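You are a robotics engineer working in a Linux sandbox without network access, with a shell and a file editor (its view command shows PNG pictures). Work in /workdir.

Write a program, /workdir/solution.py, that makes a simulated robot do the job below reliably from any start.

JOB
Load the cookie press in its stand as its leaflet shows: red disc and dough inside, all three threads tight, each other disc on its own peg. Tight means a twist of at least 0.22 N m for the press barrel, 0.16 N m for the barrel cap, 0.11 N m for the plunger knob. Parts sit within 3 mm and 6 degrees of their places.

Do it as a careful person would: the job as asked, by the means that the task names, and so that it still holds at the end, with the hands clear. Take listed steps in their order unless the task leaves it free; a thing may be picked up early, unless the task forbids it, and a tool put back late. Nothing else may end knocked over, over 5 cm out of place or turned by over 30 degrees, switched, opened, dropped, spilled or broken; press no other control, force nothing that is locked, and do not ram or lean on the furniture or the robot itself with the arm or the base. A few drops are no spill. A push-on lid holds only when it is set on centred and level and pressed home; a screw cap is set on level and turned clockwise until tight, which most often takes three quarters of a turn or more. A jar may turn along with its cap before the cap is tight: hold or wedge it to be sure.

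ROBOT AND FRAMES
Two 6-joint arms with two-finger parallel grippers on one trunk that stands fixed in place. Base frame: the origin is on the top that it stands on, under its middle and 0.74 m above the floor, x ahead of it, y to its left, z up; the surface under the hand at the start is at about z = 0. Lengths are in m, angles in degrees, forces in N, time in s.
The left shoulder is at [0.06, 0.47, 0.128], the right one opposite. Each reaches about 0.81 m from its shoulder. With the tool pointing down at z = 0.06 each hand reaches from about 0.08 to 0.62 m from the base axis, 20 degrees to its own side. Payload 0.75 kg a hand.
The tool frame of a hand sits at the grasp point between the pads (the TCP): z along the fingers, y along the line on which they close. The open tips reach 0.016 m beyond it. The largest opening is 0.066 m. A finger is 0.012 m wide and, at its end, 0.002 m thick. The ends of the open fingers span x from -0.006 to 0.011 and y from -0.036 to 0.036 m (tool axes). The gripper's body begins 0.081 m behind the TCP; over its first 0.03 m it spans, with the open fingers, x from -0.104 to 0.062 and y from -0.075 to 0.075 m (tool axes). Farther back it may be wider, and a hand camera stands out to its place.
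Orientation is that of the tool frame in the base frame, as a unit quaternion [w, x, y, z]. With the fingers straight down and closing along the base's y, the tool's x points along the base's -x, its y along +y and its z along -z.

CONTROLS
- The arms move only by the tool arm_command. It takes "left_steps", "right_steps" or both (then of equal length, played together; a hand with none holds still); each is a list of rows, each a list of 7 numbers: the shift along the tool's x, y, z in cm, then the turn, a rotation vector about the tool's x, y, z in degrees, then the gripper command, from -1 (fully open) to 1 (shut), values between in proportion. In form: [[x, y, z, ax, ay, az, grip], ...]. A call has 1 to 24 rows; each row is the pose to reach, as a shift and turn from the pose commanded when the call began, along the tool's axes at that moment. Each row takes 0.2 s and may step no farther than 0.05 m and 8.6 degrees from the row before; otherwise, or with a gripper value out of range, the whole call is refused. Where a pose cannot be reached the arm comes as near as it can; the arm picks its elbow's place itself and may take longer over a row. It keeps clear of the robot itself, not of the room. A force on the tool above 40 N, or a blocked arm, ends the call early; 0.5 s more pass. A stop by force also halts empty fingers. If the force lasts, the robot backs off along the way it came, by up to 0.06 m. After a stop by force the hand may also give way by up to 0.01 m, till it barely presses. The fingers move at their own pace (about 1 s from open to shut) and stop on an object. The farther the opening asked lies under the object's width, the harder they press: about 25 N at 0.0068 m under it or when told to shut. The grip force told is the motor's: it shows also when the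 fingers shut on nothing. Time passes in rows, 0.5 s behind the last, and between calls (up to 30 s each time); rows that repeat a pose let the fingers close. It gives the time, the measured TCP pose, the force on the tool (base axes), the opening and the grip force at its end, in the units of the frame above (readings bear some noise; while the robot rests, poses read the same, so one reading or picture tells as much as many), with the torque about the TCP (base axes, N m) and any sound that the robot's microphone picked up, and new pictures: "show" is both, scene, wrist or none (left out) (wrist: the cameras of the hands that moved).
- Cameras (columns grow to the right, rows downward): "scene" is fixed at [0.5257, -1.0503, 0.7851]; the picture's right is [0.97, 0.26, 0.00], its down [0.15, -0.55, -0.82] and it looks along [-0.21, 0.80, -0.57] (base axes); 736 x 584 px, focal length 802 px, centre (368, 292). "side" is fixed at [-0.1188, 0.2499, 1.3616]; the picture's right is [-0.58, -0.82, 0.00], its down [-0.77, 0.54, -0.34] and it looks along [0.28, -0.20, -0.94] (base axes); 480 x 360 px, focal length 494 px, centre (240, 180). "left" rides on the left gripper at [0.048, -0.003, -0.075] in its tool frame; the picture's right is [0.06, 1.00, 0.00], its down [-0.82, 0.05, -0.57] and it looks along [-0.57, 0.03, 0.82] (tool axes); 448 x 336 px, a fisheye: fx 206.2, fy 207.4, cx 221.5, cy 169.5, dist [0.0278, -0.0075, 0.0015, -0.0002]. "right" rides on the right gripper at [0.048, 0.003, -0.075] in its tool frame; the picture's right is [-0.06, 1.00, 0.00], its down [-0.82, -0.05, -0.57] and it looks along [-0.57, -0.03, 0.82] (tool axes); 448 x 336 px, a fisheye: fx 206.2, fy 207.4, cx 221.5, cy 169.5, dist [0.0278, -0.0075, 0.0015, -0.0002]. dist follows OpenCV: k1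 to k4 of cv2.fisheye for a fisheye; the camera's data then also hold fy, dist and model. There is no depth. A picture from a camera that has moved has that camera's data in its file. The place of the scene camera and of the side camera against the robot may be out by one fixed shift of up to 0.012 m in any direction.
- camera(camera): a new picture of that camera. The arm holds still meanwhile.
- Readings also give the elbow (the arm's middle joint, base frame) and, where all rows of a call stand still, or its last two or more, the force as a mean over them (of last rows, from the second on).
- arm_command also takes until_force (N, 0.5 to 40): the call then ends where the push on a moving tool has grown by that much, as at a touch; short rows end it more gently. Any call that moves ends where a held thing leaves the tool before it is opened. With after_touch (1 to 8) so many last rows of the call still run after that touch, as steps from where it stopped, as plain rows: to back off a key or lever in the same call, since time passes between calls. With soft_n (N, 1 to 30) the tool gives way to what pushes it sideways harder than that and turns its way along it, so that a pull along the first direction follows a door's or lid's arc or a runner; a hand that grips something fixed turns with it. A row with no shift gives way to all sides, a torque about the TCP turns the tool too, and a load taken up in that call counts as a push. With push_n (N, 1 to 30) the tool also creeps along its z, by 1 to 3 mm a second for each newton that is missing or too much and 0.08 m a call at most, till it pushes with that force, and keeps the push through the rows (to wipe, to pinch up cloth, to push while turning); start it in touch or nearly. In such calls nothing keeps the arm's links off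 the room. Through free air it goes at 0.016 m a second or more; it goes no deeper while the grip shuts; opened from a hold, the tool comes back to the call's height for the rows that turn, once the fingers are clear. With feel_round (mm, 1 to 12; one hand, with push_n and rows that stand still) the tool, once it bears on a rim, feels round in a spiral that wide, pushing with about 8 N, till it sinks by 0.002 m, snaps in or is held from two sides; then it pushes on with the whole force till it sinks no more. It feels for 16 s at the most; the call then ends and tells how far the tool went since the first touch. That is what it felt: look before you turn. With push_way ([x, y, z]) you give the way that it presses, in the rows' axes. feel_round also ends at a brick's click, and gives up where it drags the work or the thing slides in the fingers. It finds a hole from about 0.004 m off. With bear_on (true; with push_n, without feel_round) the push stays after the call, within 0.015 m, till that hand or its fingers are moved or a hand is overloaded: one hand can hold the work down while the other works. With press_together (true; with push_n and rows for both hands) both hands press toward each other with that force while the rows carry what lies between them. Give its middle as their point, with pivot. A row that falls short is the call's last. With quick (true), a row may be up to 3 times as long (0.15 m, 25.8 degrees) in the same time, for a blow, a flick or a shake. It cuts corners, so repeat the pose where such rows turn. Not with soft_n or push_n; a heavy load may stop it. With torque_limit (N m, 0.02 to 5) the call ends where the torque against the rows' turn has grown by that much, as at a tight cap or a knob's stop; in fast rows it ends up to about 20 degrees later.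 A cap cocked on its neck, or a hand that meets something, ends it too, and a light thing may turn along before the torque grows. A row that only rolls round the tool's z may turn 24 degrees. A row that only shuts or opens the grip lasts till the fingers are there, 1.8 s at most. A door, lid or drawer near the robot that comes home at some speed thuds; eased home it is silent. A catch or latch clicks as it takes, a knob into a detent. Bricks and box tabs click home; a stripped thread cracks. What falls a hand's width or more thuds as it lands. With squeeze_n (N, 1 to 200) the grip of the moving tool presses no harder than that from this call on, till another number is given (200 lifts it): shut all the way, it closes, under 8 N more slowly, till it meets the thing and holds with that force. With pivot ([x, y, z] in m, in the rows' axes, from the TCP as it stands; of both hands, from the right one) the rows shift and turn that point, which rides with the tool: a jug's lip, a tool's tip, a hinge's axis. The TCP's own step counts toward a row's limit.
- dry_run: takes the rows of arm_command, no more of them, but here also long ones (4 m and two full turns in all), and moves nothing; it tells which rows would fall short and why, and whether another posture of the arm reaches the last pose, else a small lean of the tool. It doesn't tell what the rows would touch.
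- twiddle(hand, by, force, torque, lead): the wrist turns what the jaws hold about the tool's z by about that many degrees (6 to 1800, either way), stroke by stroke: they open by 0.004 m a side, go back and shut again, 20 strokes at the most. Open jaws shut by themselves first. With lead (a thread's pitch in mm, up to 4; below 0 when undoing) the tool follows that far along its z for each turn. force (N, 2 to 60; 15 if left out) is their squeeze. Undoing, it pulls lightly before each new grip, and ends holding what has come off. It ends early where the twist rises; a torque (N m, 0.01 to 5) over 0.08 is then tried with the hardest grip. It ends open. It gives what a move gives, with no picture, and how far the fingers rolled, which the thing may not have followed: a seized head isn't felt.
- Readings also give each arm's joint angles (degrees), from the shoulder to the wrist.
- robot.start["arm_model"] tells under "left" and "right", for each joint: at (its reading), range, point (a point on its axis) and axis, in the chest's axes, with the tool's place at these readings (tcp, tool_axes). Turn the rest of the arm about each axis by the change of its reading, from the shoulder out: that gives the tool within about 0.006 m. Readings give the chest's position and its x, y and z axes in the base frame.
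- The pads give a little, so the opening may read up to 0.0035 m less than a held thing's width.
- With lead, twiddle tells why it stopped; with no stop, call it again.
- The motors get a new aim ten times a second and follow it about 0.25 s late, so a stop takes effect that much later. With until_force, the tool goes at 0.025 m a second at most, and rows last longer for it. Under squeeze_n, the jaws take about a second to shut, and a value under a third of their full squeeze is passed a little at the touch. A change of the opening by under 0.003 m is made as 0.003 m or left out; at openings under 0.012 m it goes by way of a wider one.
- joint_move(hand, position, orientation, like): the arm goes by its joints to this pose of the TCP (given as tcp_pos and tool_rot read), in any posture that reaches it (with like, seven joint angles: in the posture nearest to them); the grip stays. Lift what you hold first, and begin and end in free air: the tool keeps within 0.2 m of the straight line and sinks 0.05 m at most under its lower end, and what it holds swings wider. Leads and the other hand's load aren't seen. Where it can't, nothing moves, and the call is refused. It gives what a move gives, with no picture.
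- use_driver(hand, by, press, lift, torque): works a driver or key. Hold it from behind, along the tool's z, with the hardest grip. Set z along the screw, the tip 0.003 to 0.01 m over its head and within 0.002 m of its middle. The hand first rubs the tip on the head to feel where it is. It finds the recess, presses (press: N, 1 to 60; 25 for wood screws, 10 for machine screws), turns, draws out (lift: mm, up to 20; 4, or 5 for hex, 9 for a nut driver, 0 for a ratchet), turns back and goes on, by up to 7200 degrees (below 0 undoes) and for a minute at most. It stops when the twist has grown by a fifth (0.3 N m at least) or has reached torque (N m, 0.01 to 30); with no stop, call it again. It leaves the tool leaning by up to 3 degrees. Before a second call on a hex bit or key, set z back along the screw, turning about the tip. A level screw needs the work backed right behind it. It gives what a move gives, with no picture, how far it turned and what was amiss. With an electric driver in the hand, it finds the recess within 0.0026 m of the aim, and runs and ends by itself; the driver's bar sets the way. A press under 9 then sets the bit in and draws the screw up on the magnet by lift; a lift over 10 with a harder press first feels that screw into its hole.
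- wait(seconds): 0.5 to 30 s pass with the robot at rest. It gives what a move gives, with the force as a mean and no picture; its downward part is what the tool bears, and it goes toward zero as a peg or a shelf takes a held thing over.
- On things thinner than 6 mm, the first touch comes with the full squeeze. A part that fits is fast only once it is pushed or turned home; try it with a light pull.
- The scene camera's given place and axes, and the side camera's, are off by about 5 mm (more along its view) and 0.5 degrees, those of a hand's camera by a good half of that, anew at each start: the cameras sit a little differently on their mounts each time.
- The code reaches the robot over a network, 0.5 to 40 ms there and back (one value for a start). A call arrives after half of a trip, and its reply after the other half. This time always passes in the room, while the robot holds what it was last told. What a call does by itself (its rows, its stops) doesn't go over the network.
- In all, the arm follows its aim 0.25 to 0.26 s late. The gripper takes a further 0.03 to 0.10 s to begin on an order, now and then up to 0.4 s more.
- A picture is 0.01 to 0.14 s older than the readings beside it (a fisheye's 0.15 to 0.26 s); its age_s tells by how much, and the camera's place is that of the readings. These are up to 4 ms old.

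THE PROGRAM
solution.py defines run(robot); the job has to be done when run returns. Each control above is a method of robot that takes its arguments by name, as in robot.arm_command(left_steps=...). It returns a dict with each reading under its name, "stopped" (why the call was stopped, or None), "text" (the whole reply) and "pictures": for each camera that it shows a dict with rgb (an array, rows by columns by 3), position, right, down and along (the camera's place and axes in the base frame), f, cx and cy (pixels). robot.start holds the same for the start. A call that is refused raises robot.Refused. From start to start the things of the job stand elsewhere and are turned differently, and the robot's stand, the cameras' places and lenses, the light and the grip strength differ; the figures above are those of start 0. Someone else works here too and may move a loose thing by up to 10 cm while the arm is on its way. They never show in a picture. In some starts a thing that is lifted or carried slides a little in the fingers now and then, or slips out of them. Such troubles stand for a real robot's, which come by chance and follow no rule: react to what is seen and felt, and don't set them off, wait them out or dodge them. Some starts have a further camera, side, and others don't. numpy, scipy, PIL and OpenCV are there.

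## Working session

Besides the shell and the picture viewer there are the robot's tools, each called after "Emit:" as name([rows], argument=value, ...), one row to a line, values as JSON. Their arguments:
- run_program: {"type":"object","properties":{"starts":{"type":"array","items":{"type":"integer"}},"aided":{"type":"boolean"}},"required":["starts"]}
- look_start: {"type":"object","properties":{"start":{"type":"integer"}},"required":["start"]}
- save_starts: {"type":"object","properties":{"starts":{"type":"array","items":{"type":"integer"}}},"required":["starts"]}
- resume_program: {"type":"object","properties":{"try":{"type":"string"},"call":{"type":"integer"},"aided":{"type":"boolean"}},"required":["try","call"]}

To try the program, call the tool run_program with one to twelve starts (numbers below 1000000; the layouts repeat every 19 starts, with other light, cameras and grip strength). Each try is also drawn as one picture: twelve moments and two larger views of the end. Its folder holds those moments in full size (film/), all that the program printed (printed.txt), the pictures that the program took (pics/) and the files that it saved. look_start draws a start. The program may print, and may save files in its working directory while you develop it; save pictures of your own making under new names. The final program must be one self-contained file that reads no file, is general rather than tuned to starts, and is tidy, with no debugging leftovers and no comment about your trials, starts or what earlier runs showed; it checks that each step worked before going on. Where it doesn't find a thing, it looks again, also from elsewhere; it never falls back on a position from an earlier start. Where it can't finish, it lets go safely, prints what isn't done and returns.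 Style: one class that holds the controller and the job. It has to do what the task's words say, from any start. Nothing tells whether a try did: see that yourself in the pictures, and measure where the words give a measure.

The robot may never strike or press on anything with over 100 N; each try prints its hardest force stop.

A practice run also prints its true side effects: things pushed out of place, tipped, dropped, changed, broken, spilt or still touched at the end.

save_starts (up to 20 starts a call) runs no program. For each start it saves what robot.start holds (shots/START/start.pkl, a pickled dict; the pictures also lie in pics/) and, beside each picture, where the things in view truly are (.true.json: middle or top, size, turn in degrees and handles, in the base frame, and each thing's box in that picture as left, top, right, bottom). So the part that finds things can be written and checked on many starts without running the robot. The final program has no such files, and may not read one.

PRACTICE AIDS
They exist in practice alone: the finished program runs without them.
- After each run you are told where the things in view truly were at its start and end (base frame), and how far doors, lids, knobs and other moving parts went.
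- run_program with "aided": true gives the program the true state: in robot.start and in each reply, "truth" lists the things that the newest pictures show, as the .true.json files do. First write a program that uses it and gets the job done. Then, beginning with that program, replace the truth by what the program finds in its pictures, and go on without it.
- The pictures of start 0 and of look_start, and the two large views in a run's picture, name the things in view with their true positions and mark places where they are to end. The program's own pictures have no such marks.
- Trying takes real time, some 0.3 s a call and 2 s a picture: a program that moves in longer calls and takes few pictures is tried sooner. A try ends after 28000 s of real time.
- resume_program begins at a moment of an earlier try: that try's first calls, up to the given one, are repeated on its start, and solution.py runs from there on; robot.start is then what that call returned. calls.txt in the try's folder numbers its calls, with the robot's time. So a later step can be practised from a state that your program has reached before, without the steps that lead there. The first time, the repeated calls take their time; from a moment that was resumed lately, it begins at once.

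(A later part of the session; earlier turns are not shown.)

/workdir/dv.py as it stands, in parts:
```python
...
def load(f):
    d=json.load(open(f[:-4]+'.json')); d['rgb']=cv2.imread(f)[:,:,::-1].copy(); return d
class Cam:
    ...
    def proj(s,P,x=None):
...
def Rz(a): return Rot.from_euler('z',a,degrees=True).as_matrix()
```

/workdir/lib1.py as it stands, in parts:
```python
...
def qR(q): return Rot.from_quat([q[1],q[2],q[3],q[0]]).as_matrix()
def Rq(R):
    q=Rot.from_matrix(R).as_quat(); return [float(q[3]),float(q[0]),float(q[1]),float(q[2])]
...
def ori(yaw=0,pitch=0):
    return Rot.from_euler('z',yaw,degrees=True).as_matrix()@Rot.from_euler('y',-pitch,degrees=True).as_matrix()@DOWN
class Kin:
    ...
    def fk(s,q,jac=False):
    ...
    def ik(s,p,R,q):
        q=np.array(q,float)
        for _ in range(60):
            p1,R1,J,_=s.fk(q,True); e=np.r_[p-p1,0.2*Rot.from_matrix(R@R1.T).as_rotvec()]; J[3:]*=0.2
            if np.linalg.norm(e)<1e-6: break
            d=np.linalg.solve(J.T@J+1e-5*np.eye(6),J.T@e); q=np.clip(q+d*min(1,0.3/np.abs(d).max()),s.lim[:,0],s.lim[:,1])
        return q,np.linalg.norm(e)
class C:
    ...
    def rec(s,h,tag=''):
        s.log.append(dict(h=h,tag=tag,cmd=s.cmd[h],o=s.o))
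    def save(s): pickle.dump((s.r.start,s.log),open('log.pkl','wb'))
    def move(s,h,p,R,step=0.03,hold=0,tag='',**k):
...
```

```bash
cd /workdir; cat > ef.py <<'E'
from dv import *
def chans(rgb):
    f=rgb.astype(np.float32)
    return dict(wood=f[...,0]-f[...,2],lum=f.mean(2),red=f[...,0])
def finger_mask(rgb):
    f=cv2.GaussianBlur(rgb.astype(np.float32),(0,0),1.0)
    dark=((f.max(2)<62)&(f[...,0]-f[...,2]<16)).astype(np.uint8)
    n,lab=cv2.connectedComponents(cv2.morphologyEx(dark,cv2.MORPH_OPEN,np.ones((3,3))))
    keep=np.unique(np.r_[lab[-1],lab[0,:30],lab[0,-30:],lab[:,0],lab[:,-1]]); m=np.isin(lab,keep[keep>0])
    return cv2.dilate(m.astype(np.uint8),np.ones((5,5)))>0
def stand_curves(g,eye):
    """(points, outward, channel) in the stand frame; g: dict of geometry"""
    H=g['H']; out=[]
    c=np.array([[-.115,-.065],[.115,-.065],[.115,.065],[-.115,.065]])
    for i in range(4):
        a,b=c[i],c[(i+1)%4]; L=np.linalg.norm(b-a); t=(b-a)/L; n=np.r_[t[1],-t[0],0]
        s=np.linspace(.03,.97,int(L/.005))[:,None]; P=np.c_[a+s*(b-a),np.full(len(s),H)]
        facing=(eye-P[0])@n
        T=np.tile(np.r_[t,0],(len(P),1))
        out.append((P,T,'wood',1.0 if facing<0 or facing>0.03 else 0))
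        if facing>0.03: out.append((P*[1,1,0],T,'wood',0.3))
    def circ(x,y,z,r,n,sign,w):
        a=np.arange(n)*2*np.pi/n; out.append((np.c_[x+r*np.cos(a),y+r*np.sin(a),np.full(n,z)],sign*np.c_[-np.sin(a),np.cos(a),0*a],'red',w))
    circ(g['rx'],0,H,g['rr'],48,-1,1.0)
    for x,y in((g['px'],g['py']),(g['px'],-g['py']),(g['ex'],0)): circ(x,y,g['bh'],g['br'],20,1,0.7)
    return out
def search(img,mask,uv,nrm,reach):
    s=np.arange(-reach-1,reach+1.01,0.5); tan=nrm[:,::-1]*[1,-1]
    pr=0
    for k in(-1,0,1):
        Q=uv[:,None]+s[None,:,None]*nrm[:,None]+k*tan[:,None]
        pr=pr+map_coordinates(img,[Q[...,1],Q[...,0]],order=1,mode='nearest')/3
    Q=uv[:,None]+s[None,:,None]*nrm[:,None]
    bad=map_coordinates(mask.astype(np.uint8),[Q[...,1],Q[...,0]],order=0,mode='constant',cval=1)>0
    d=(pr[:,:-4]-pr[:,4:])/2; d[bad[:,2:-2]]=0; s=s[2:-2]
    i=np.argmax(d*np.exp(-0.5*(s/reach)**2),1); k=np.arange(len(uv)); j=np.clip(i,1,len(s)-2)
    a,b,c=d[k,j-1],d[k,j],d[k,j+1]; den=a-2*b+c
    off=s[j]+0.25*np.clip((a-c)/np.where(den<-1e-6,den,-1e9),-1.5,1.5)
    ok=(i==j)&(a>0)&(c>0)&~bad[:,len(s)//2+2]
    return uv+off[:,None]*nrm,np.where(ok,b,0)
G=dict(H=.026,rx=-.067,rr=.0325,px=.011,py=.032,ex=.075,bh=.036,br=.014)
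def measure(cam,ch,mask,S,x,g,reach):
    Rs,ps=S; eye=Rs.T@(cam.p+x[3:]-ps); M=[]
    for P,T,c,w in stand_curves(g,eye):
        P=P@Rs.T+ps; uv=cam.proj(P,x); t=cam.proj(P+1e-4*T@Rs.T,x)-uv; t/=np.linalg.norm(t,axis=1)[:,None]
        n=np.c_[-t[:,1],t[:,0]]
        q,st=search(ch[c],mask,uv,n,reach); M.append((q,n,w*np.clip((st-1.5)/6,0,1)))
    return eye,[np.concatenate(a) for a in zip(*M)]
def resid(cam,S,x,g,eye,M):
    P=np.concatenate([c[0] for c in stand_curves(g,eye)])@S[0].T+S[1]
    return ((cam.proj(P,x)-M[0])*M[1]).sum(1)*np.sqrt(M[2])
def fit(cam,S,g=G,x=None):
    ch=chans(cam.rgb); mask=finger_mask(cam.rgb); x=np.zeros(6) if x is None else x
    for reach in(24,14,8,4,2.5,2.5):
        c2={k:cv2.GaussianBlur(v,(0,0),max(.5,reach/10)) for k,v in ch.items()}
        eye,M=measure(cam,c2,mask,S,x,g,reach)
        P=np.concatenate([c[0] for c in stand_curves(g,eye)])@S[0].T+S[1]; w=np.sqrt(M[2])
        r=least_squares(lambda x:np.r_[((cam.proj(P,x)-M[0])*M[1]).sum(1)*w,reach*x[:3]/.1,reach*x[3:]/.02],x,loss='cauchy',f_scale=reach/5,x_scale=[.01]*3+[.002]*3); x=r.x
    return x,eye,M
def draw(cam,S,x,g,eye,M,s=2):
    im=cv2.resize(cam.rgb,None,fx=s,fy=s,interpolation=cv2.INTER_CUBIC)
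    P=np.concatenate([c[0] for c in stand_curves(g,eye)])@S[0].T+S[1]
    for (u,v),w in zip(cam.proj(P,x),M[2]): cv2.circle(im,(int((u+.5)*s),int((v+.5)*s)),1,(0,255,0) if w>.2 else (255,0,0),-1)
    return im[::-1,::-1]
E
cat > t3.py <<'E'
from ef import *
import sys
st,log=pickle.load(open('runs/004_start3/log.pkl','rb'))
S=(Rz(-92),np.array([.303,-.02,0]))
np.set_printoptions(suppress=True,linewidth=200,precision=2)
L=[l for l in log if l['tag']=='pic']; F=[]
for l in L:
    cam=Cam(l['o']['pictures'][l['h']]); F.append((cam,*fit(cam,S)))
ims=[draw(c,S,x,G,e,M,1) for c,x,e,M in F]
cv2.imwrite('v/a.png',np.vstack([np.hstack(ims[i:i+4]) for i in (0,4,20,24)])[:,:,::-1])
keys=list(G)
for it in range(2):
    good=[i for i,(c,x,e,M) in enumerate(F) if (np.abs(resid(c,S,x,G,e,M))[M[2]>.3]<.7).sum()>90]
    def f(z):
        g=dict(zip(keys,z[:8])); return np.concatenate([resid(F[i][0],S,z[8+6*k:14+6*k],g,F[i][2],F[i][3]) for k,i in enumerate(good)])
    from scipy.sparse import lil_matrix
    n=[len(F[i][3][2]) for i in good]; sp=lil_matrix((sum(n),8+6*len(good))); sp[:,:8]=1; o=np.r_[0,np.cumsum(n)]
    for k in range(len(good)): sp[o[k]:o[k+1],8+6*k:14+6*k]=1
    r=least_squares(f,np.r_[list(G.values()),np.concatenate([F[i][1] for i in good])],loss='cauchy',f_scale=.4,jac_sparsity=sp,x_scale='jac',max_nfev=25)
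    G.update(zip(keys,r.x[:8])); print(len(good),{k:round(v*1000,2) for k,v in G.items()})
    F=[(c,*fit(c,S,G,x)) for c,x,e,M in F]
out=[]
for l,(c,x,e,M) in zip(L,F):
    h=l['h']; r=resid(c,S,x,G,e,M)[M[2]>.3]
    Rt=Rot.from_quat(np.roll(l['o'][h+'_tool_rot'],-1)).as_matrix(); p=np.array(l['o'][h+'_tcp_pos']); dR=Rot.from_rotvec(x[:3]).as_matrix()
    dp=c.p+x[3:]+dR@(p-c.p)-p
    print(h,np.array(l['o'][h+'_joint angles'])[[0,1,3,4,5,6]].round(0),'rot',np.degrees(x[:3]),'in tool',np.degrees(Rt.T@x[:3]),'dTCP',(dp*1000).round(1),(np.abs(r)<.7).sum(),len(r),np.median(np.abs(r)).round(2))
    out.append(dict(h=h,o={k:v for k,v in l['o'].items() if k!='pictures'},cmd=l['cmd'],x=x,cp=c.p,cR=c.R,n=(np.abs(r)<.7).sum()))
pickle.dump(out,open('v/cal3.pkl','wb'))
E
time python3 t3.py
```

```text
39 {'H': np.float64(25.96), 'rx': np.float64(-68.11), 'rr': np.float64(32.16), 'px': np.float64(11.46), 'py': np.float64(31.98), 'ex': np.float64(75.55), 'bh': np.float64(36.39), 'br': np.float64(13.87)}
39 {'H': np.float64(25.94), 'rx': np.float64(-68.15), 'rr': np.float64(32.16), 'px': np.float64(11.64), 'py': np.float64(31.94), 'ex': np.float64(75.66), 'bh': np.float64(36.53), 'br': np.float64(13.88)}
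right [ 60.  34.  64.  -0.  82. -92.] rot [0.69 2.07 0.34] in tool [-0.39 -2.14 -0.34] dTCP [-0.4 -2.9 -4.3] 168 176 0.1
right [63. 17. 81. -3. 64.  8.] rot [0.22 1.55 0.11] in tool [-1.38  0.68  0.35] dTCP [ 1.2 -0.1 -4.5] 177 178 0.11
right [ 66.  43.  43.  -0.  95. -46.] rot [0.38 2.19 0.78] in tool [-1.88 -1.18 -0.78] dTCP [-0.1 -2.3 -4.1] 152 152 0.11
right [62. 34. 61. -0. 86. 40.] rot [0.36 1.97 0.36] in tool [-1.08  1.68 -0.39] dTCP [ 1.4 -0.7 -4.3] 200 205 0.1
right [ 86. -11. 138. -88.  35. 112.] rot [-0.59  0.94 -1.72] in tool [1.35 1.1  1.07] dTCP [10.5 -4.3 -4.9] 186 191 0.1
right [ 64.  35.  50.  -0.  95. -93.] rot [0.52 2.43 0.75] in tool [-0.45 -2.44 -0.75] dTCP [ 0.2 -3.1 -4.1] 199 201 0.11
right [ 90. -15. 138. -80.  44. 108.] rot [-0.85  1.05 -1.6 ] in tool [1.4  1.35 0.76] dTCP [ 9.9 -4.7 -5.7] 179 190 0.13
right [66. 39. 50. -0. 91. -1.] rot [0.35 1.94 0.55] in tool [-1.93  0.42 -0.55] dTCP [ 0.2 -1.1 -4. ] 179 183 0.09
right [ 68.  40.  46.  -0.  94. -64.] rot [0.48 1.9  0.69] in tool [-1.09 -1.63 -0.69] dTCP [-0.8 -3.4 -3.7] 153 153 0.09
right [66. 19. 79. -2. 63.  4.] rot [0.22 1.48 0.18] in tool [-1.4   0.49  0.3 ] dTCP [ 1.2 -0.5 -4.4] 176 179 0.09
right [ 64.  19.  79.   4.  64. -12.] rot [0.35 1.55 0.18] in tool [-1.56  0.08  0.34] dTCP [ 0.6 -0.1 -3.7] 173 175 0.09
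right [66. 37. 57. -0. 86. 10.] rot [0.32 1.88 0.35] in tool [-1.74  0.78 -0.35] dTCP [ 0.2 -1.  -4. ] 189 195 0.11
right [ 67.  37.  58.  -0.  85. -61.] rot [0.45 2.14 0.4 ] in tool [-1.4  -1.67 -0.44] dTCP [-0.5 -3.2 -3.6] 153 154 0.11
right [ 53.  -5. 113.  29.  41. -47.] rot [ 0.87  1.17 -0.13] in tool [-0.89 -0.73  0.9 ] dTCP [ 2.3  1.5 -1.1] 166 166 0.08
right [65. 40. 46. -0. 93. 18.] rot [0.27 1.84 0.62] in tool [-1.52  1.07 -0.62] dTCP [ 0.5 -0.7 -4. ] 197 201 0.1
right [  30.    2.  120.   76.   51. -110.] rot [ 1.69  0.44 -0.72] in tool [ 0.44 -1.69  0.73] dTCP [6.7 2.2 3.4] 145 145 0.08
right [ 59.  32.  67.  -0.  81. -56.] rot [0.72 1.96 0.35] in tool [-1.46 -1.49 -0.34] dTCP [-0.8 -1.7 -3.9] 179 182 0.12
right [ 64.  32.  68.  -0.  80. -62.] rot [0.53 1.86 0.3 ] in tool [-1.18 -1.53 -0.3 ] dTCP [-0.8 -2.7 -3.7] 154 156 0.14
right [62. 29. 71. -0. 81. 64.] rot [0.23 1.86 0.18] in tool [-0.15  1.86 -0.22] dTCP [ 1.5 -0.9 -4.3] 178 181 0.11
right [ 62.   4. 116. -12.  22.  16.] rot [ 0.06  1.11 -0.82] in tool [-0.22  0.58  1.23] dTCP [ 5.5 -1.5 -4.7] 182 183 0.08
left [ 74.  14.  98. -34.  39.  54.] rot [-1.82 -0.48 -0.71] in tool [ 1.25 -1.57 -0.14] dTCP [-8.  -8.2 -0.1] 164 166 0.06
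left [ 62.  10. 105.  26.  30. -39.] rot [-1.6  -1.39  1.12] in tool [-1.6  -1.79 -0.13] dTCP [-3.4 -5.6  0.7] 138 139 0.06
left [ 89.  -1. 128. -86.  37. 111.] rot [-3.22  3.4  -6.9 ] in tool [ 8.32  0.07 -0.62] dTCP [ 29.   -3.8 -14.5] 82 136 0.37
left [60. 44. 42. -0. 94. 30.] rot [-1.89 -1.65  0.26] in tool [ 0.79 -2.38 -0.28] dTCP [-3.5 -5.6 -3.4] 187 190 0.08
left [ 68.  52.  29.  -0.  99. -55.] rot [-2.17 -0.9   0.4 ] in tool [-1.92 -1.35 -0.41] dTCP [-5.5 -6.2 -3.3] 128 129 0.06
left [ 65.   3. 104. -10.  34.  15.] rot [-1.97 -1.16  0.04] in tool [ 0.06 -2.28 -0.12] dTCP [-6.5 -7.2  1.8] 122 122 0.05
left [ 56.  12.  97.  35.  43. -58.] rot [-1.33 -1.4   1.42] in tool [-2.04 -1.24 -0.14] dTCP [-3.  -4.5 -0.5] 118 119 0.05
left [ 66.   4. 119. -28.   7.  28.] rot [-2.37  0.79  0.2 ] in tool [ 0.89 -1.77 -1.54] dTCP [-9.1 -7.1  1.3] 117 123 0.07
left [ 63.  52.  15.  12. 106. -40.] rot [-3.27 -1.38  0.91] in tool [-2.42 -2.75 -0.19] dTCP [-5.4 -6.4  1.9] 108 108 0.06
left [ 64.  40.  44.  12.  91. -44.] rot [-1.86 -0.86  0.88] in tool [-1.54 -1.54 -0.45] dTCP [-5.7 -5.3 -5.1] 128 129 0.07
left [ 35.   6. 107.  58.  61. -93.] rot [-0.06 -1.33  1.99] in tool [-2.38  0.09 -0.2 ] dTCP [-2.7 -2.2 -3. ] 166 170 0.07
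left [64. 38. 54. -6. 76. 11.] rot [-2.02 -1.33  0.06] in tool [ 0.08 -2.4  -0.25] dTCP [-4.2 -7.2 -1.9] 141 147 0.08
left [ 65.  12.  95.   6.  42. -13.] rot [-1.93 -1.3   0.61] in tool [-0.95 -2.2  -0.18] dTCP [-5.1 -6.9  0.5] 123 124 0.05
left [ 64.  54.  25.   6.  90. -22.] rot [-2.3  -1.18  0.65] in tool [-1.18 -2.37 -0.38] dTCP [-4.8 -6.4 -1.9] 96 96 0.06
left [ 52.  11.  87.  27.  63. -53.] rot [-1.38 -1.36  1.39] in tool [-1.99 -1.26 -0.34] dTCP [-3.9 -5.3 -1.2] 153 153 0.06
left [ 64.  55.  16.  -2. 111.  31.] rot [-2.82 -1.95 -0.03] in tool [ 1.34 -3.15 -0.11] dTCP [-2.5 -8.5  1.3] 207 209 0.08
left [ 61.  35.  56.  16.  84. -67.] rot [-2.   -1.07  0.98] in tool [-2.24 -0.99 -0.33] dTCP [-5.2 -5.7 -3. ] 127 128 0.04
left [ 47.  17.  87.  37.  66. -79.] rot [-1.08 -1.3   1.54] in tool [-2.21 -0.5  -0.27] dTCP [-3.3 -4.2 -2.1] 151 153 0.05
left [64. 37. 56. -2. 89. 27.] rot [-1.79 -1.51  0.25] in tool [ 0.51 -2.27 -0.36] dTCP [-3.9 -7.  -4.8] 188 189 0.07
left [ 63.  38.  45.  14.  87. -52.] rot [-2.37 -1.11  0.97] in tool [-2.22 -1.66 -0.34] dTCP [-5.9 -5.3 -2.6] 102 106 0.05
real	0m20.432s
user	0m24.513s
sys	0m0.346s
```

View /workdir/v/a.png

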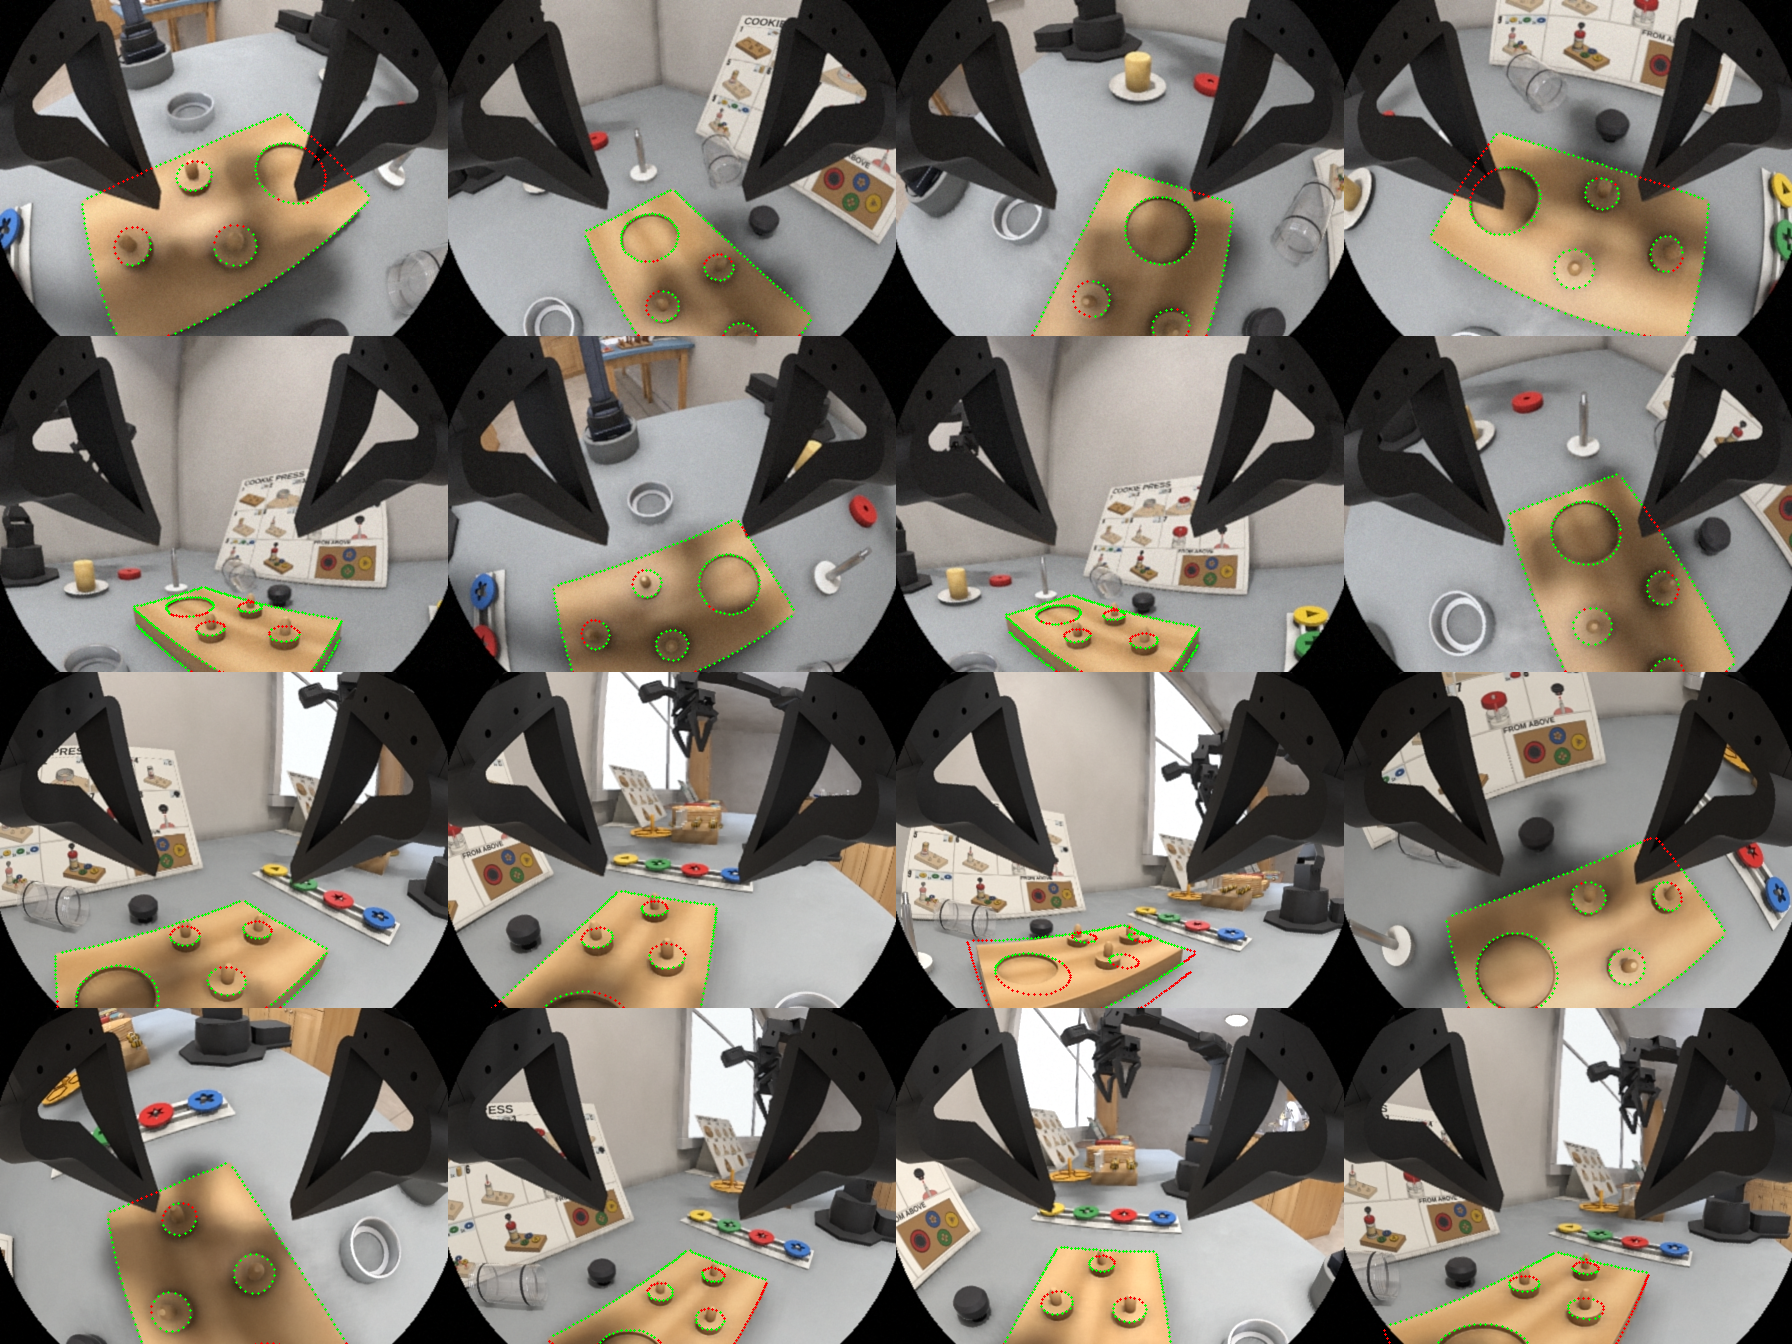

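```bash
cd /workdir; cat > t4.py <<'E'
from lib1 import *
from dv import *
import sys
np.set_printoptions(suppress=True,linewidth=200,precision=2)
def gravity(k,q):
    p,R,J,P=k.fk(q,True); A=J[3:].T
    ms=[(0.8,(P[1]+P[2])/2,1),(0.8,(P[2]+P[4])/2,2),(0.3,P[4],3),(0.9,P[4]+R@[-0.01,0,0.09],5)]
    return np.array([sum(m*A[j]@np.cross(c-P[j],[0,0,-9.8]) for m,c,last in ms if j<=last) for j in range(6)])
def analyse(st,D,terms):
  for h in('right','left'):
    k=Kin(st['arm_model'][h]); rows=[]
    for d in D:
        if d['h']!=h or d['n']<90: continue
        o=d['o']; p=np.array(o[h+'_tcp_pos']); R=qR(o[h+'_tool_rot']); q0=np.radians(np.array(o[h+'_joint angles'])[[0,1,3,4,5,6]])
        _,_,J,_=k.fk(q0,True); t=gravity(k,q0); qm,_=k.ik(p,R,q0); qc,_=k.ik(*d['cmd'],q0)
        Jc=J.copy(); Jc[:3]+=np.cross(J[3:].T,d['cp']-p).T
        Z=np.zeros((3,3)); cols=[Jc,np.block([[R,Z],[Z,R]])]; pr=[np.full(6,.03),[.004]*3+[.006]*3]
        cols.append(np.array([[1,0,-d['cp'][1]],[0,1,d['cp'][0]-.3],[0,0,0],[0,0,0],[0,0,0],[0,0,1]])); pr.append([.0004,.0004,.005])
        if 'g' in terms: cols.append(Jc*t); pr.append(np.full(6,.02))
        if 's' in terms: cols.append(Jc*np.tanh(t/.1)); pr.append(np.full(6,.01))
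        if 'b' in terms: cols.append(Jc*np.tanh((qc-qm+np.radians([0,.5,-.2,0,.25,0]))/.002)); pr.append(np.full(6,.005))
        if 'q' in terms: cols.append(Jc*(q0-q0*0)); pr.append(np.full(6,.01))
        rows.append((np.hstack(cols),np.r_[d['x'][3:],d['x'][:3]]))
    # noise: turn about the stand is uncertain, the place of the stand in the camera is not
    A=[];b=[]
    for (a,y),d in zip(rows,[d for d in D if d['h']==h and d['n']>=90]):
        v=np.array([.303,-.02,.026])-d['cp']; S=np.eye(6); S[:3,3:]=-np.cross(np.eye(3),v).T*-1
        S[:3,3:]=np.cross(np.eye(3),v).T
        W=np.diag([1/.0003]*3+[1/.002]*3)@S; A.append(W@a); b.append(W@y)
    pr=np.concatenate(pr); A=np.vstack(A); b=np.concatenate(b)
    z=np.linalg.solve(A.T@A+np.diag(1/pr**2),A.T@b); r=(A@z-b).reshape(-1,6)
    print(h,terms,'rms mm',r[:,:3].std(0)*.3,'deg',np.degrees(r[:,3:].std(0)*.002))
    print('   off',np.degrees(z[:6]),'cam',z[6:9]*1000,np.degrees(z[9:12]),'stand',z[12:14]*1000,np.degrees(z[14]).round(2),'rest',np.degrees(z[15:]))
if __name__=='__main__':
    st,_=pickle.load(open('runs/004_start3/log.pkl','rb')); D=pickle.load(open('v/cal3.pkl','rb'))
    for t in('','g','gs','gb','gq','gsb'): analyse(st,D,t)
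E
python3 t4.py
```

```text
right  rms mm [0.12 0.19 0.24] deg [0.05 0.13 0.06]
   off [-1.01 -0.06  0.21  2.12  0.41 -0.86] cam [-0.84  1.72  3.58] [ 0.21 -0.1  -0.05] stand [0.39 0.43] 0.68 rest []
left  rms mm [0.59 1.   1.4 ] deg [0.36 0.31 0.25]
   off [ 0.57 -0.64  0.99 -0.09 -2.48  0.36] cam [ 0.08 -2.47  4.21] [-0.28 -0.37  0.01] stand [-0.76  1.25] 0.5 rest []
right g rms mm [0.14 0.15 0.22] deg [0.05 0.13 0.05]
   off [-1.    0.08  0.61  2.11  0.47 -0.83] cam [-0.77  1.68  3.49] [ 0.21 -0.11 -0.05] stand [0.27 0.19] 0.7 rest [ 0.   -0.01 -0.11  0.05  0.   -0.  ]
left g rms mm [0.55 0.91 1.37] deg [0.31 0.31 0.21]
   off [ 0.6  -0.52 -2.   -0.09 -2.36  0.38] cam [-0.17 -2.27  4.12] [-0.28 -0.5  -0.02] stand [-0.96  1.63] 0.52 rest [ 0.    0.    0.59  0.46  0.02 -0.44]
right gs rms mm [0.13 0.15 0.22] deg [0.04 0.12 0.05]
   off [-1.    0.07  0.61  2.11  0.47 -0.83] cam [-0.83  1.68  3.49] [ 0.22 -0.14 -0.05] stand [0.3  0.26] 0.7 rest [ 0.   -0.01 -0.12 -0.   -0.12 -0.01  0.    0.01  0.07  0.04  0.06 -0.01]
left gs rms mm [0.55 0.92 1.37] deg [0.31 0.3  0.21]
   off [ 0.6  -0.45 -1.81 -0.09 -2.35  0.39] cam [-0.21 -2.28  4.1 ] [-0.28 -0.49 -0.01] stand [-0.99  1.7 ] 0.51 rest [ 0.   -0.    0.59  0.39  0.05 -0.27  0.   -0.05 -0.2   0.02 -0.02 -0.67]
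right gb rms mm [0.15 0.14 0.2 ] deg [0.05 0.12 0.05]
   off [-0.99  0.08  0.7   2.15  0.47 -0.84] cam [-0.79  1.64  3.49] [ 0.2  -0.12 -0.05] stand [0.24 0.14] 0.69 rest [ 0.   -0.   -0.13  0.14  0.02 -0.01 -0.01 -0.01 -0.   -0.06 -0.01 -0.02]
left gb rms mm [0.44 0.66 1.2 ] deg [0.31 0.26 0.21]
   off [ 0.58 -0.61 -4.64 -0.08 -2.1   0.48] cam [ 0.08 -2.56  4.08] [-0.27 -0.4  -0.02] stand [-0.95  1.67] 0.39 rest [ 0.    0.02  1.11  0.45 -0.71 -0.23  0.04  0.1   0.19 -0.07  0.32  0.01]
right gq rms mm [0.14 0.14 0.21] deg [0.04 0.12 0.04]
   off [-0.88  0.1   0.27  2.1   0.34 -0.86] cam [-0.69  1.71  3.31] [ 0.21 -0.1  -0.04] stand [0.19 0.05] 0.66 rest [ 0.    0.   -0.08 -0.37  0.02  0.   -0.11 -0.01  0.06 -0.11  0.11  0.04]
left gq rms mm [0.63 0.85 1.04] deg [0.24 0.21 0.14]
   off [-0.24 -3.95 -0.   -0.24 -1.19  0.44] cam [ 1.46 -2.33  6.96] [-0.16 -0.18  0.06] stand [-0.74  1.18] 0.58 rest [ 0.    0.46  0.06 -2.85 -0.6  -0.1   0.77 -2.05  0.18 -1.85 -0.59 -0.05]
right gsb rms mm [0.14 0.14 0.2 ] deg [0.05 0.12 0.05]
   off [-0.99  0.06  0.68  2.15  0.48 -0.84] cam [-0.8   1.65  3.5 ] [ 0.2  -0.14 -0.04] stand [0.28 0.22] 0.69 rest [ 0.   -0.   -0.14  0.19 -0.11 -0.01  0.    0.01  0.08 -0.    0.06 -0.04 -0.01 -0.01 -0.   -0.06 -0.01 -0.01]
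left gsb rms mm [0.44 0.67 1.2 ] deg [0.31 0.26 0.2 ]
   off [ 0.59 -0.53 -4.14 -0.09 -2.1   0.48] cam [-0.01 -2.52  4.03] [-0.27 -0.43 -0.02] stand [-0.97  1.7 ] 0.39 rest [ 0.    0.02  1.1   0.37 -0.77 -0.14  0.   -0.06 -0.46  0.05  0.03 -0.35  0.04  0.1   0.19 -0.07  0.32  0.02]
```

```bash
cd /workdir; python3 - <<'E'
s=open('t4.py').read()
s=s.replace("    print(h,terms,","    for _ in range(10):\n        w=np.repeat(1/(1+(r**2).sum(1)/12),6); z=np.linalg.solve(A.T@(A*w[:,None])+np.diag(1/pr**2),A.T@(w*b)); r=(A@z-b).reshape(-1,6)\n    print(np.sqrt((r**2).mean(1)).round(1)); r=r[(r**2).mean(1)<6]\n    print(h,terms,").replace("('','g','gs','gb','gq','gsb')","('','g','gsb')")
open('t4.py','w').write(s)
E
python3 t4.py | grep -A1 -B1 left
```

```text
[0.4 1.1 2.4 0.7 1.  0.6 5.9 7.4 4.3 1.5 0.7 0.5 1.3 0.8 8.9 0.7 0.6 1.7 1.7]
left  rms mm [0.23 0.48 0.41] deg [0.15 0.07 0.07]
   off [ 0.65 -0.14  0.41 -0.16 -2.18  0.3 ] cam [ 0.12 -2.14  2.92] [-0.3  -0.4   0.02] stand [-1.14  1.92] 0.65 rest []
--
[0.5 1.  2.6 0.8 0.8 0.4 6.5 7.1 4.1 1.3 0.8 0.6 1.5 0.6 8.7 0.7 0.4 1.6 1.7]
left g rms mm [0.27 0.37 0.35] deg [0.15 0.06 0.05]
   off [ 0.65 -0.67 -0.13 -0.13 -2.16  0.37] cam [ 0.13 -2.12  3.57] [-0.33 -0.49  0.01] stand [-0.8  1.3] 0.58 rest [0.   0.04 0.15 0.44 0.13 0.02]
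--
[0.5 1.2 2.4 0.8 0.8 0.4 5.8 6.8 4.1 0.9 0.9 0.7 1.6 0.6 8.4 0.8 0.5 1.6 1.6]
left gsb rms mm [0.22 0.41 0.39] deg [0.19 0.06 0.05]
   off [ 0.65 -0.6  -0.51 -0.12 -2.13  0.37] cam [ 0.28 -2.17  3.36] [-0.34 -0.46  0.  ] stand [-0.74  1.18] 0.57 rest [ 0.    0.04  0.24  0.52 -0.17 -0.01  0.   -0.07 -0.06 -0.05  0.06 -0.02  0.01  0.03  0.05 -0.02  0.08 -0.  ]
```

```bash
cd /workdir; cat > t5.py <<'E'
from lib1 import *
np.set_printoptions(suppress=True,linewidth=200,precision=5)
st,log=pickle.load(open('runs/004_start3/log.pkl','rb'))
for i in (0,3,11,15):
  s=pickle.load(open(f'shots/{i}/start.pkl','rb'))
  for h in('left','right'):
    m=s['arm_model'][h]; P=np.array(m['point']); d=P[3]-P[1]
    print(i,h,np.linalg.norm(d).round(4),(np.degrees(np.arccos(d[2]/np.linalg.norm(d)))-m['at'][1]).round(2),np.linalg.norm(P[5]-P[3]).round(4),np.linalg.norm(m['tcp']-P[5]).round(4),m['at'])
def Rz(a): c,s=np.cos(a),np.sin(a); return np.array([[c,-s,0],[s,c,0],[0,0,1]])
def Ry(a): c,s=np.cos(a),np.sin(a); return np.array([[c,0,s],[0,1,0],[-s,0,c]])
for h,sg in(('left',-1),('right',1)):
    E=[];M=[]
    for l in log:
        o=l['o']; q=np.radians(np.array(o[h+'_joint angles'])[[0,1,3,4,5,6]])*[sg,1,1,sg,1,sg]
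        A=Rz(q[0])@Ry(q[1]); B=A@Ry(q[2]); R=B@Rz(q[3])@Ry(q[4])@Rz(q[5])
        p=np.array([.06,-.47*sg,.128])+A@[.06,0,.3]+B@[0,0,.3]+R@[0,0,.1997]
        Rm=qR(o[h+'_tool_rot'])
        if l['h']==h: E.append(np.r_[R.T@(o[h+'_tcp_pos']-p)*1000,Rot.from_matrix(R.T@Rm).as_rotvec(degrees=True)])
        if h in o['pictures']:
            c=o['pictures'][h]; M.append(np.r_[Rm.T@(c['position']-o[h+'_tcp_pos']),Rm.T@c['right'],Rm.T@c['along']])
    print(h,np.mean(E,0),np.std(E,0)); print(np.mean(M,0),np.std(M,0))
print([ (k,len(l['o']['text'].split('\n'))) for k,l in enumerate(log) if 'reach' in l['o']['text']], len(log))
E
python3 t5.py
```

```text
0 left 0.3059 11.22 0.3 0.1997 [52.84, 20.57, 0.0, 63.51, 0.01, 96.83, 52.45]
0 right 0.3059 11.23 0.3 0.1997 [51.72, 15.96, 0.0, 63.46, 0.0, 101.45, 51.43]
3 left 0.3059 11.22 0.3 0.1997 [53.4, 23.51, 0.0, 59.21, 0.01, 98.33, 53.06]
3 right 0.3059 11.22 0.2999 0.1997 [51.11, 11.49, 0.0, 76.94, 0.04, 92.51, 50.8]
11 left 0.3059 11.22 0.3 0.1998 [53.1, 22.14, 0.0, 61.37, -0.01, 97.5, 52.78]
11 right 0.3059 11.23 0.2999 0.1997 [-45.9, 2.52, 0.0, 79.38, -0.13, 99.7, -45.67]
15 left 0.3059 11.23 0.3 0.1997 [64.06, 41.93, 0.0, 27.49, 0.05, 111.58, 63.72]
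15 right 0.3059 11.22 0.3 0.1997 [0.14, -3.88, 0.0, 97.58, -0.13, 87.11, 0.13]
left [ 0.2165  -0.15026 -0.24636  0.00603 -0.0423  -0.03366] [0.2925  0.27324 0.28293 0.05177 0.04981 0.0605 ]
[ 0.04718 -0.00227 -0.07596  0.06073  0.99816 -0.00028 -0.57373  0.03512  0.81829] [0.00043 0.00019 0.00028 0.00062 0.00005 0.00105 0.0006  0.00107 0.00041]
right [ 0.2536  -0.12743 -0.22144  0.01729 -0.04411  0.05073] [0.22879 0.27467 0.29179 0.04989 0.06752 0.0646 ]
[ 0.04802  0.00303 -0.07523 -0.0589   0.99825 -0.00027 -0.57415 -0.03364  0.81803] [0.00037 0.00039 0.00026 0.00088 0.00007 0.00099 0.00058 0.00095 0.00041]
[(105, 21), (113, 21)] 119
```

```bash
cd /workdir; cat > t6.py <<'E'
from dv import *
def truth(i):
    T={}
    for f in glob.glob(f'shots/{i}/pics/*.true.json'):
        for t in json.load(open(f))['things']: T[t['name']]=t
    return T
if __name__=='__main__':
  out=[]
  for i in range(19):
    T=truth(i); t=T.get('press leaflet',dict(centre=[.634,.02,0],yaw=-90)); s=pickle.load(open(f'shots/{i}/start.pkl','rb'))
    u,v=np.meshgrid(np.linspace(0.0,.23,115),np.linspace(.42,-.04,75))
    P=np.stack([u,-.0965+v*.193,v*.265],-1)@Rz(t['yaw']).T+[*t['centre'][:2],0]
    row=[]
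    for c in('scene','side','left','right'):
        cam=Cam(s['pictures'][c]); uv=cam.proj(P).astype(np.float32); row.append(cv2.remap(cam.rgb,uv[...,0],uv[...,1],cv2.INTER_CUBIC))
    out.append(np.hstack(row))
  out.append(out[0]*0)
  cv2.imwrite('v/a.png',cv2.resize(np.vstack([np.hstack(out[k:k+2]) for k in range(0,20,2)]),None,fx=1.5,fy=1.5)[:,:,::-1])
E
python3 t6.py
```

```text
(no output)
```

View /workdir/v/a.png

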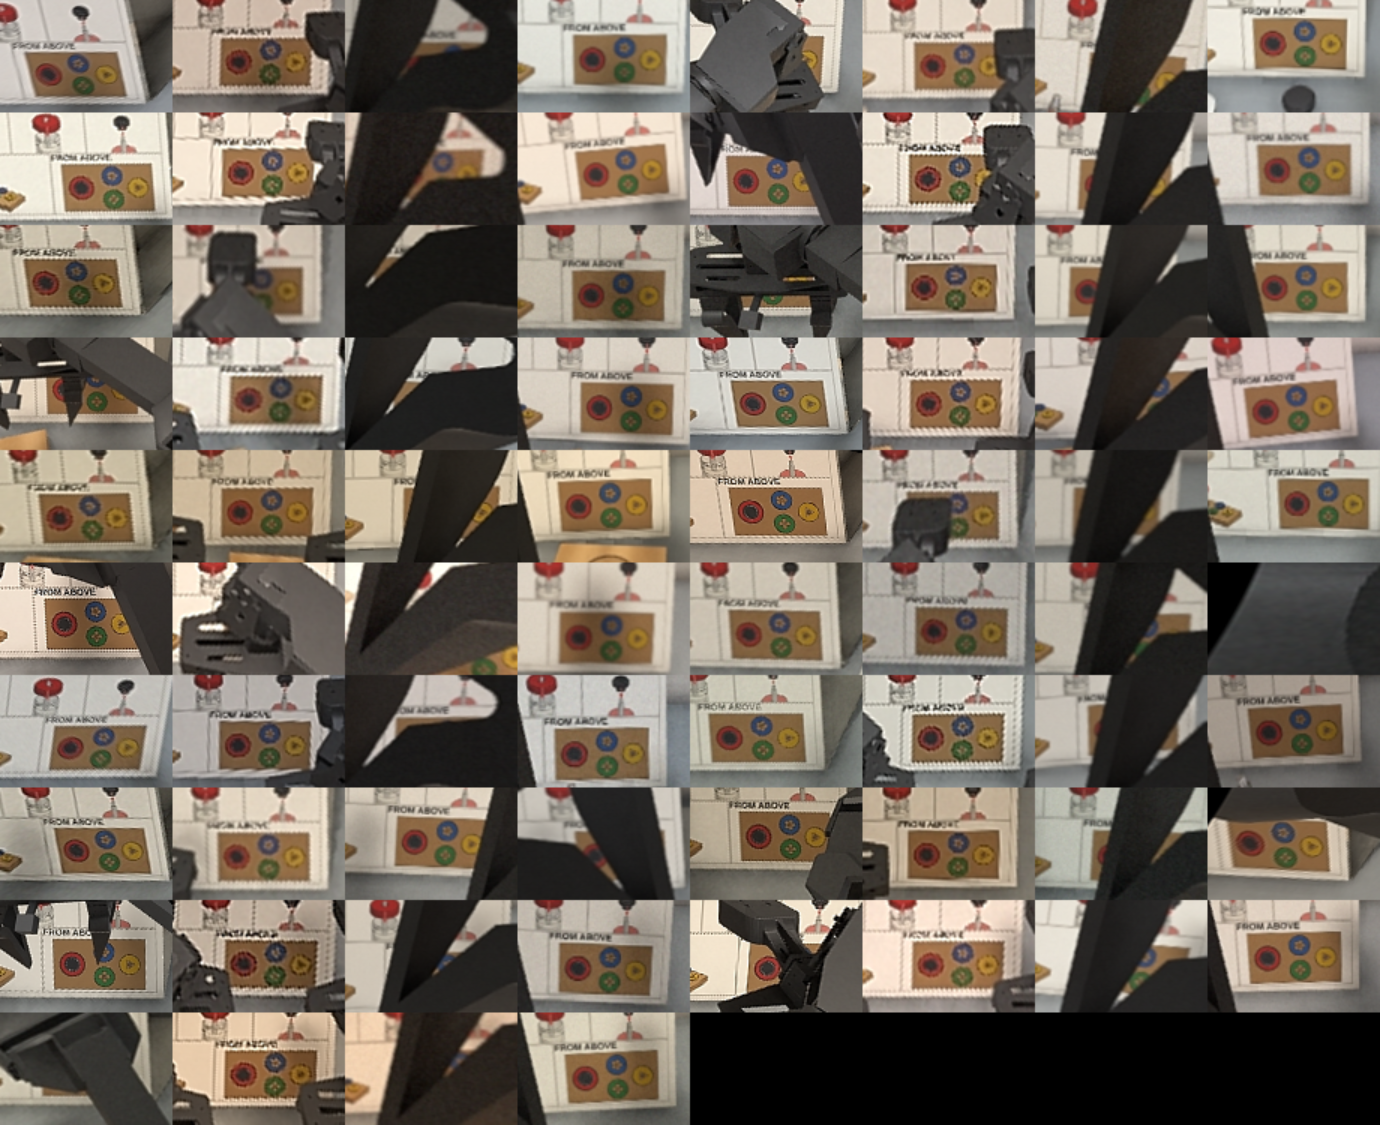

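```bash
cd /workdir; cat lib1.py > solution.py; cat >> solution.py <<'E'
def run(robot):
    c=C(robot)
    c.move('left',[0.30,0.30,0.25],ori(-30))
    c.move('right',[0.35,-0.4,0.25],ori(0,70))
    for g in (-1,-0.6,-0.2,0.2,0.7,1):
        c.g['right']=g
        o=c.move('right',[0.35,-0.4,0.25],ori(0,70),hold=6,show='wrist',tag='gap'); print(g,o['right_finger_gap'],o['right_gripper_force'],o['t'])
    c.g['right']=-1
    c.move('right',[0.3,-0.1,0.2],ori(90,70))
    for yaw in (0,90,-90):
        c.move('left',[0.3,0.14,0.16],ori(yaw-45*(yaw==90)),hold=2)
        c.o=robot.camera(camera='right'); c.rec('right','see')
        c.o=c.log[-2]['o']
    o=robot.joint_move(hand='left',position=[0.3,0.3,0.25],orientation=Rq(ori(100)),like=[35,0,0,90,0,90,135]); print(o['text'])
    c.save()
E
```

```text
(no output)
```

Emit:
run_program(starts=[3], aided=true)

```text
start 3: the program ran to its end; ended at 31 s after 16 calls; force stops 0; side effects: none; picture: runs/005_start3/film.png
truly, at the start (base frame, m): press stand middle [0.303, -0.02, 0.028], turned -92.0 degrees; nose ring middle [0.159, 0.016, 0.01], turned 44.0 degrees; blue disc middle [0.202, -0.26, 0.016], turned -97.0 degrees; red disc middle [0.276, -0.269, 0.016], turned -97.0 degrees; green disc middle [0.349, -0.278, 0.016], turned -97.0 degrees; yellow disc middle [0.423, -0.287, 0.016], turned -97.0 degrees; chilled dough log middle [0.212, 0.29, 0.034], turned -88.0 degrees; press plunger middle [0.37, 0.175, 0.045], turned 158.0 degrees; press barrel middle [0.479, 0.101, 0.026], turned -125.0 degrees; barrel cap middle [0.339, 0.345, 0.009], turned 74.0 degrees; plunger knob middle [0.43, -0.022, 0.016], turned 68.0 degrees; ribbed drainer middle [0.312, -0.274, 0.007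], turned -97.0 degrees; white saucer middle [0.212, 0.29, 0.007], turned -88.0 degrees; press leaflet middle [0.634, 0.02, 0.133], turned -90.0 degrees; cake pillar middle [0.357, -0.53, 0.05], turned -90.0 degrees; sugar bee middle [0.305, -0.53, 0.038], turned 0.0 degrees
truly, at the end (base frame, m): press stand middle [0.303, -0.02, 0.028], turned -92.0 degrees; nose ring middle [0.159, 0.016, 0.01], turned 44.0 degrees; blue disc middle [0.202, -0.26, 0.016], turned -97.0 degrees; red disc middle [0.276, -0.269, 0.016], turned -97.0 degrees; green disc middle [0.349, -0.278, 0.016], turned -97.0 degrees; yellow disc middle [0.423, -0.287, 0.016], turned -97.0 degrees; chilled dough log middle [0.212, 0.29, 0.034], turned -88.0 degrees; press plunger middle [0.37, 0.175, 0.045], turned 158.0 degrees; press barrel middle [0.479, 0.101, 0.026], turned -125.0 degrees; barrel cap middle [0.339, 0.345, 0.009], turned 74.0 degrees; plunger knob middle [0.43, -0.022, 0.016], turned 68.0 degrees; ribbed drainer middle [0.312, -0.274, 0.007], turned -97.0 degrees; white saucer middle [0.212, 0.29, 0.007], turned -88.0 degrees; cake pillar middle [0.357, -0.53, 0.05], turned -90.0 degrees; sugar bee middle [0.305, -0.53, 0.038], turned 0.0 degrees; sugar bee middle [0.253, -0.53, 0.038], turned 0.0 degrees
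-1 0.066 0.0 6.4
-0.6 0.053 0.0 8.6
-0.2 0.0401 0.0 10.7
0.2 0.0258 0.1 12.9
0.7 0.0099 0.1 15.0
1 0.0 22.9 17.2
right [ 0.3 -0.1  0.2] err [  31.3 -191.5   34.6] [  1.1  -0.1 -57.3] [-0.1, 0.1, 0.9] None 18.7
t: 30.6
left_tcp_pos: [0.3013, 0.2981, 0.2442]
left_tool_rot: [0.001, 0.763, -0.647, -0.01]
left_wrist_force: [1.4, -1.8, 1.1]
left_wrist_torque: [0.01, -0.07, -0.02]
left_finger_gap: 0.066
left_gripper_force: 0.0
left_joint angles: [35.4, -11.2, 0.0, 99.3, 0.1, 93.0, 134.9]
left_elbow: [0.06, 0.47, 0.434]
right_tcp_pos: [0.3311, -0.2914, 0.233]
right_tool_rot: [0.554, -0.228, 0.783, 0.166]
right_wrist_force: [-0.2, 1.3, -0.1]
right_wrist_torque: [-0.01, -0.02, -0.04]
right_finger_gap: 0.066
right_gripper_force: 0.1
right_joint angles: [34.0, -40.1, 0.0, 148.9, -63.3, 1.2, 64.1]
right_elbow: [-0.0631, -0.5531, 0.396]
chest position: [-0.0001, -0.0001, 0.1279]
chest axes: [[1.0, 0.0, 0.0], [0.0, 1.0, 0.0], [0.0, 0.0, 1.0]]
```

```bash
cd /workdir; cat > t7.py <<'E'
from dv import *
st,log=pickle.load(open('runs/005_start3/log.pkl','rb'))
ims=[]
for l in log:
    if l['tag']=='gap':
        im=(255*(l['o']['pictures']['right']['rgb']/255.)**0.6).astype(np.uint8); im=cv2.resize(im,None,fx=2,fy=2,interpolation=cv2.INTER_CUBIC)
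        for u in range(0,448,50): cv2.line(im,(2*u,0),(2*u,671),(0,160,255),1); cv2.putText(im,str(u),(2*u+2,12),0,.45,(255,255,0))
        for v in range(0,336,50): cv2.line(im,(0,2*v),(895,2*v),(0,160,255),1); cv2.putText(im,str(v),(2,2*v+12),0,.45,(255,255,0))
        ims.append(im)
cv2.imwrite('v/a.png',np.vstack([np.hstack([ims[0],ims[2]]),np.hstack([ims[3],ims[4]])])[:,:,::-1])
E
python3 t7.py; ls runs/005_start3/film
```

```text
00_0s.png
01_0s.png
02_6s.png
03_6s.png
04_13s.png
05_13s.png
06_19s.png
07_19s.png
08_28s.png
09_28s.png
10_31s.png
11_31s.png
```

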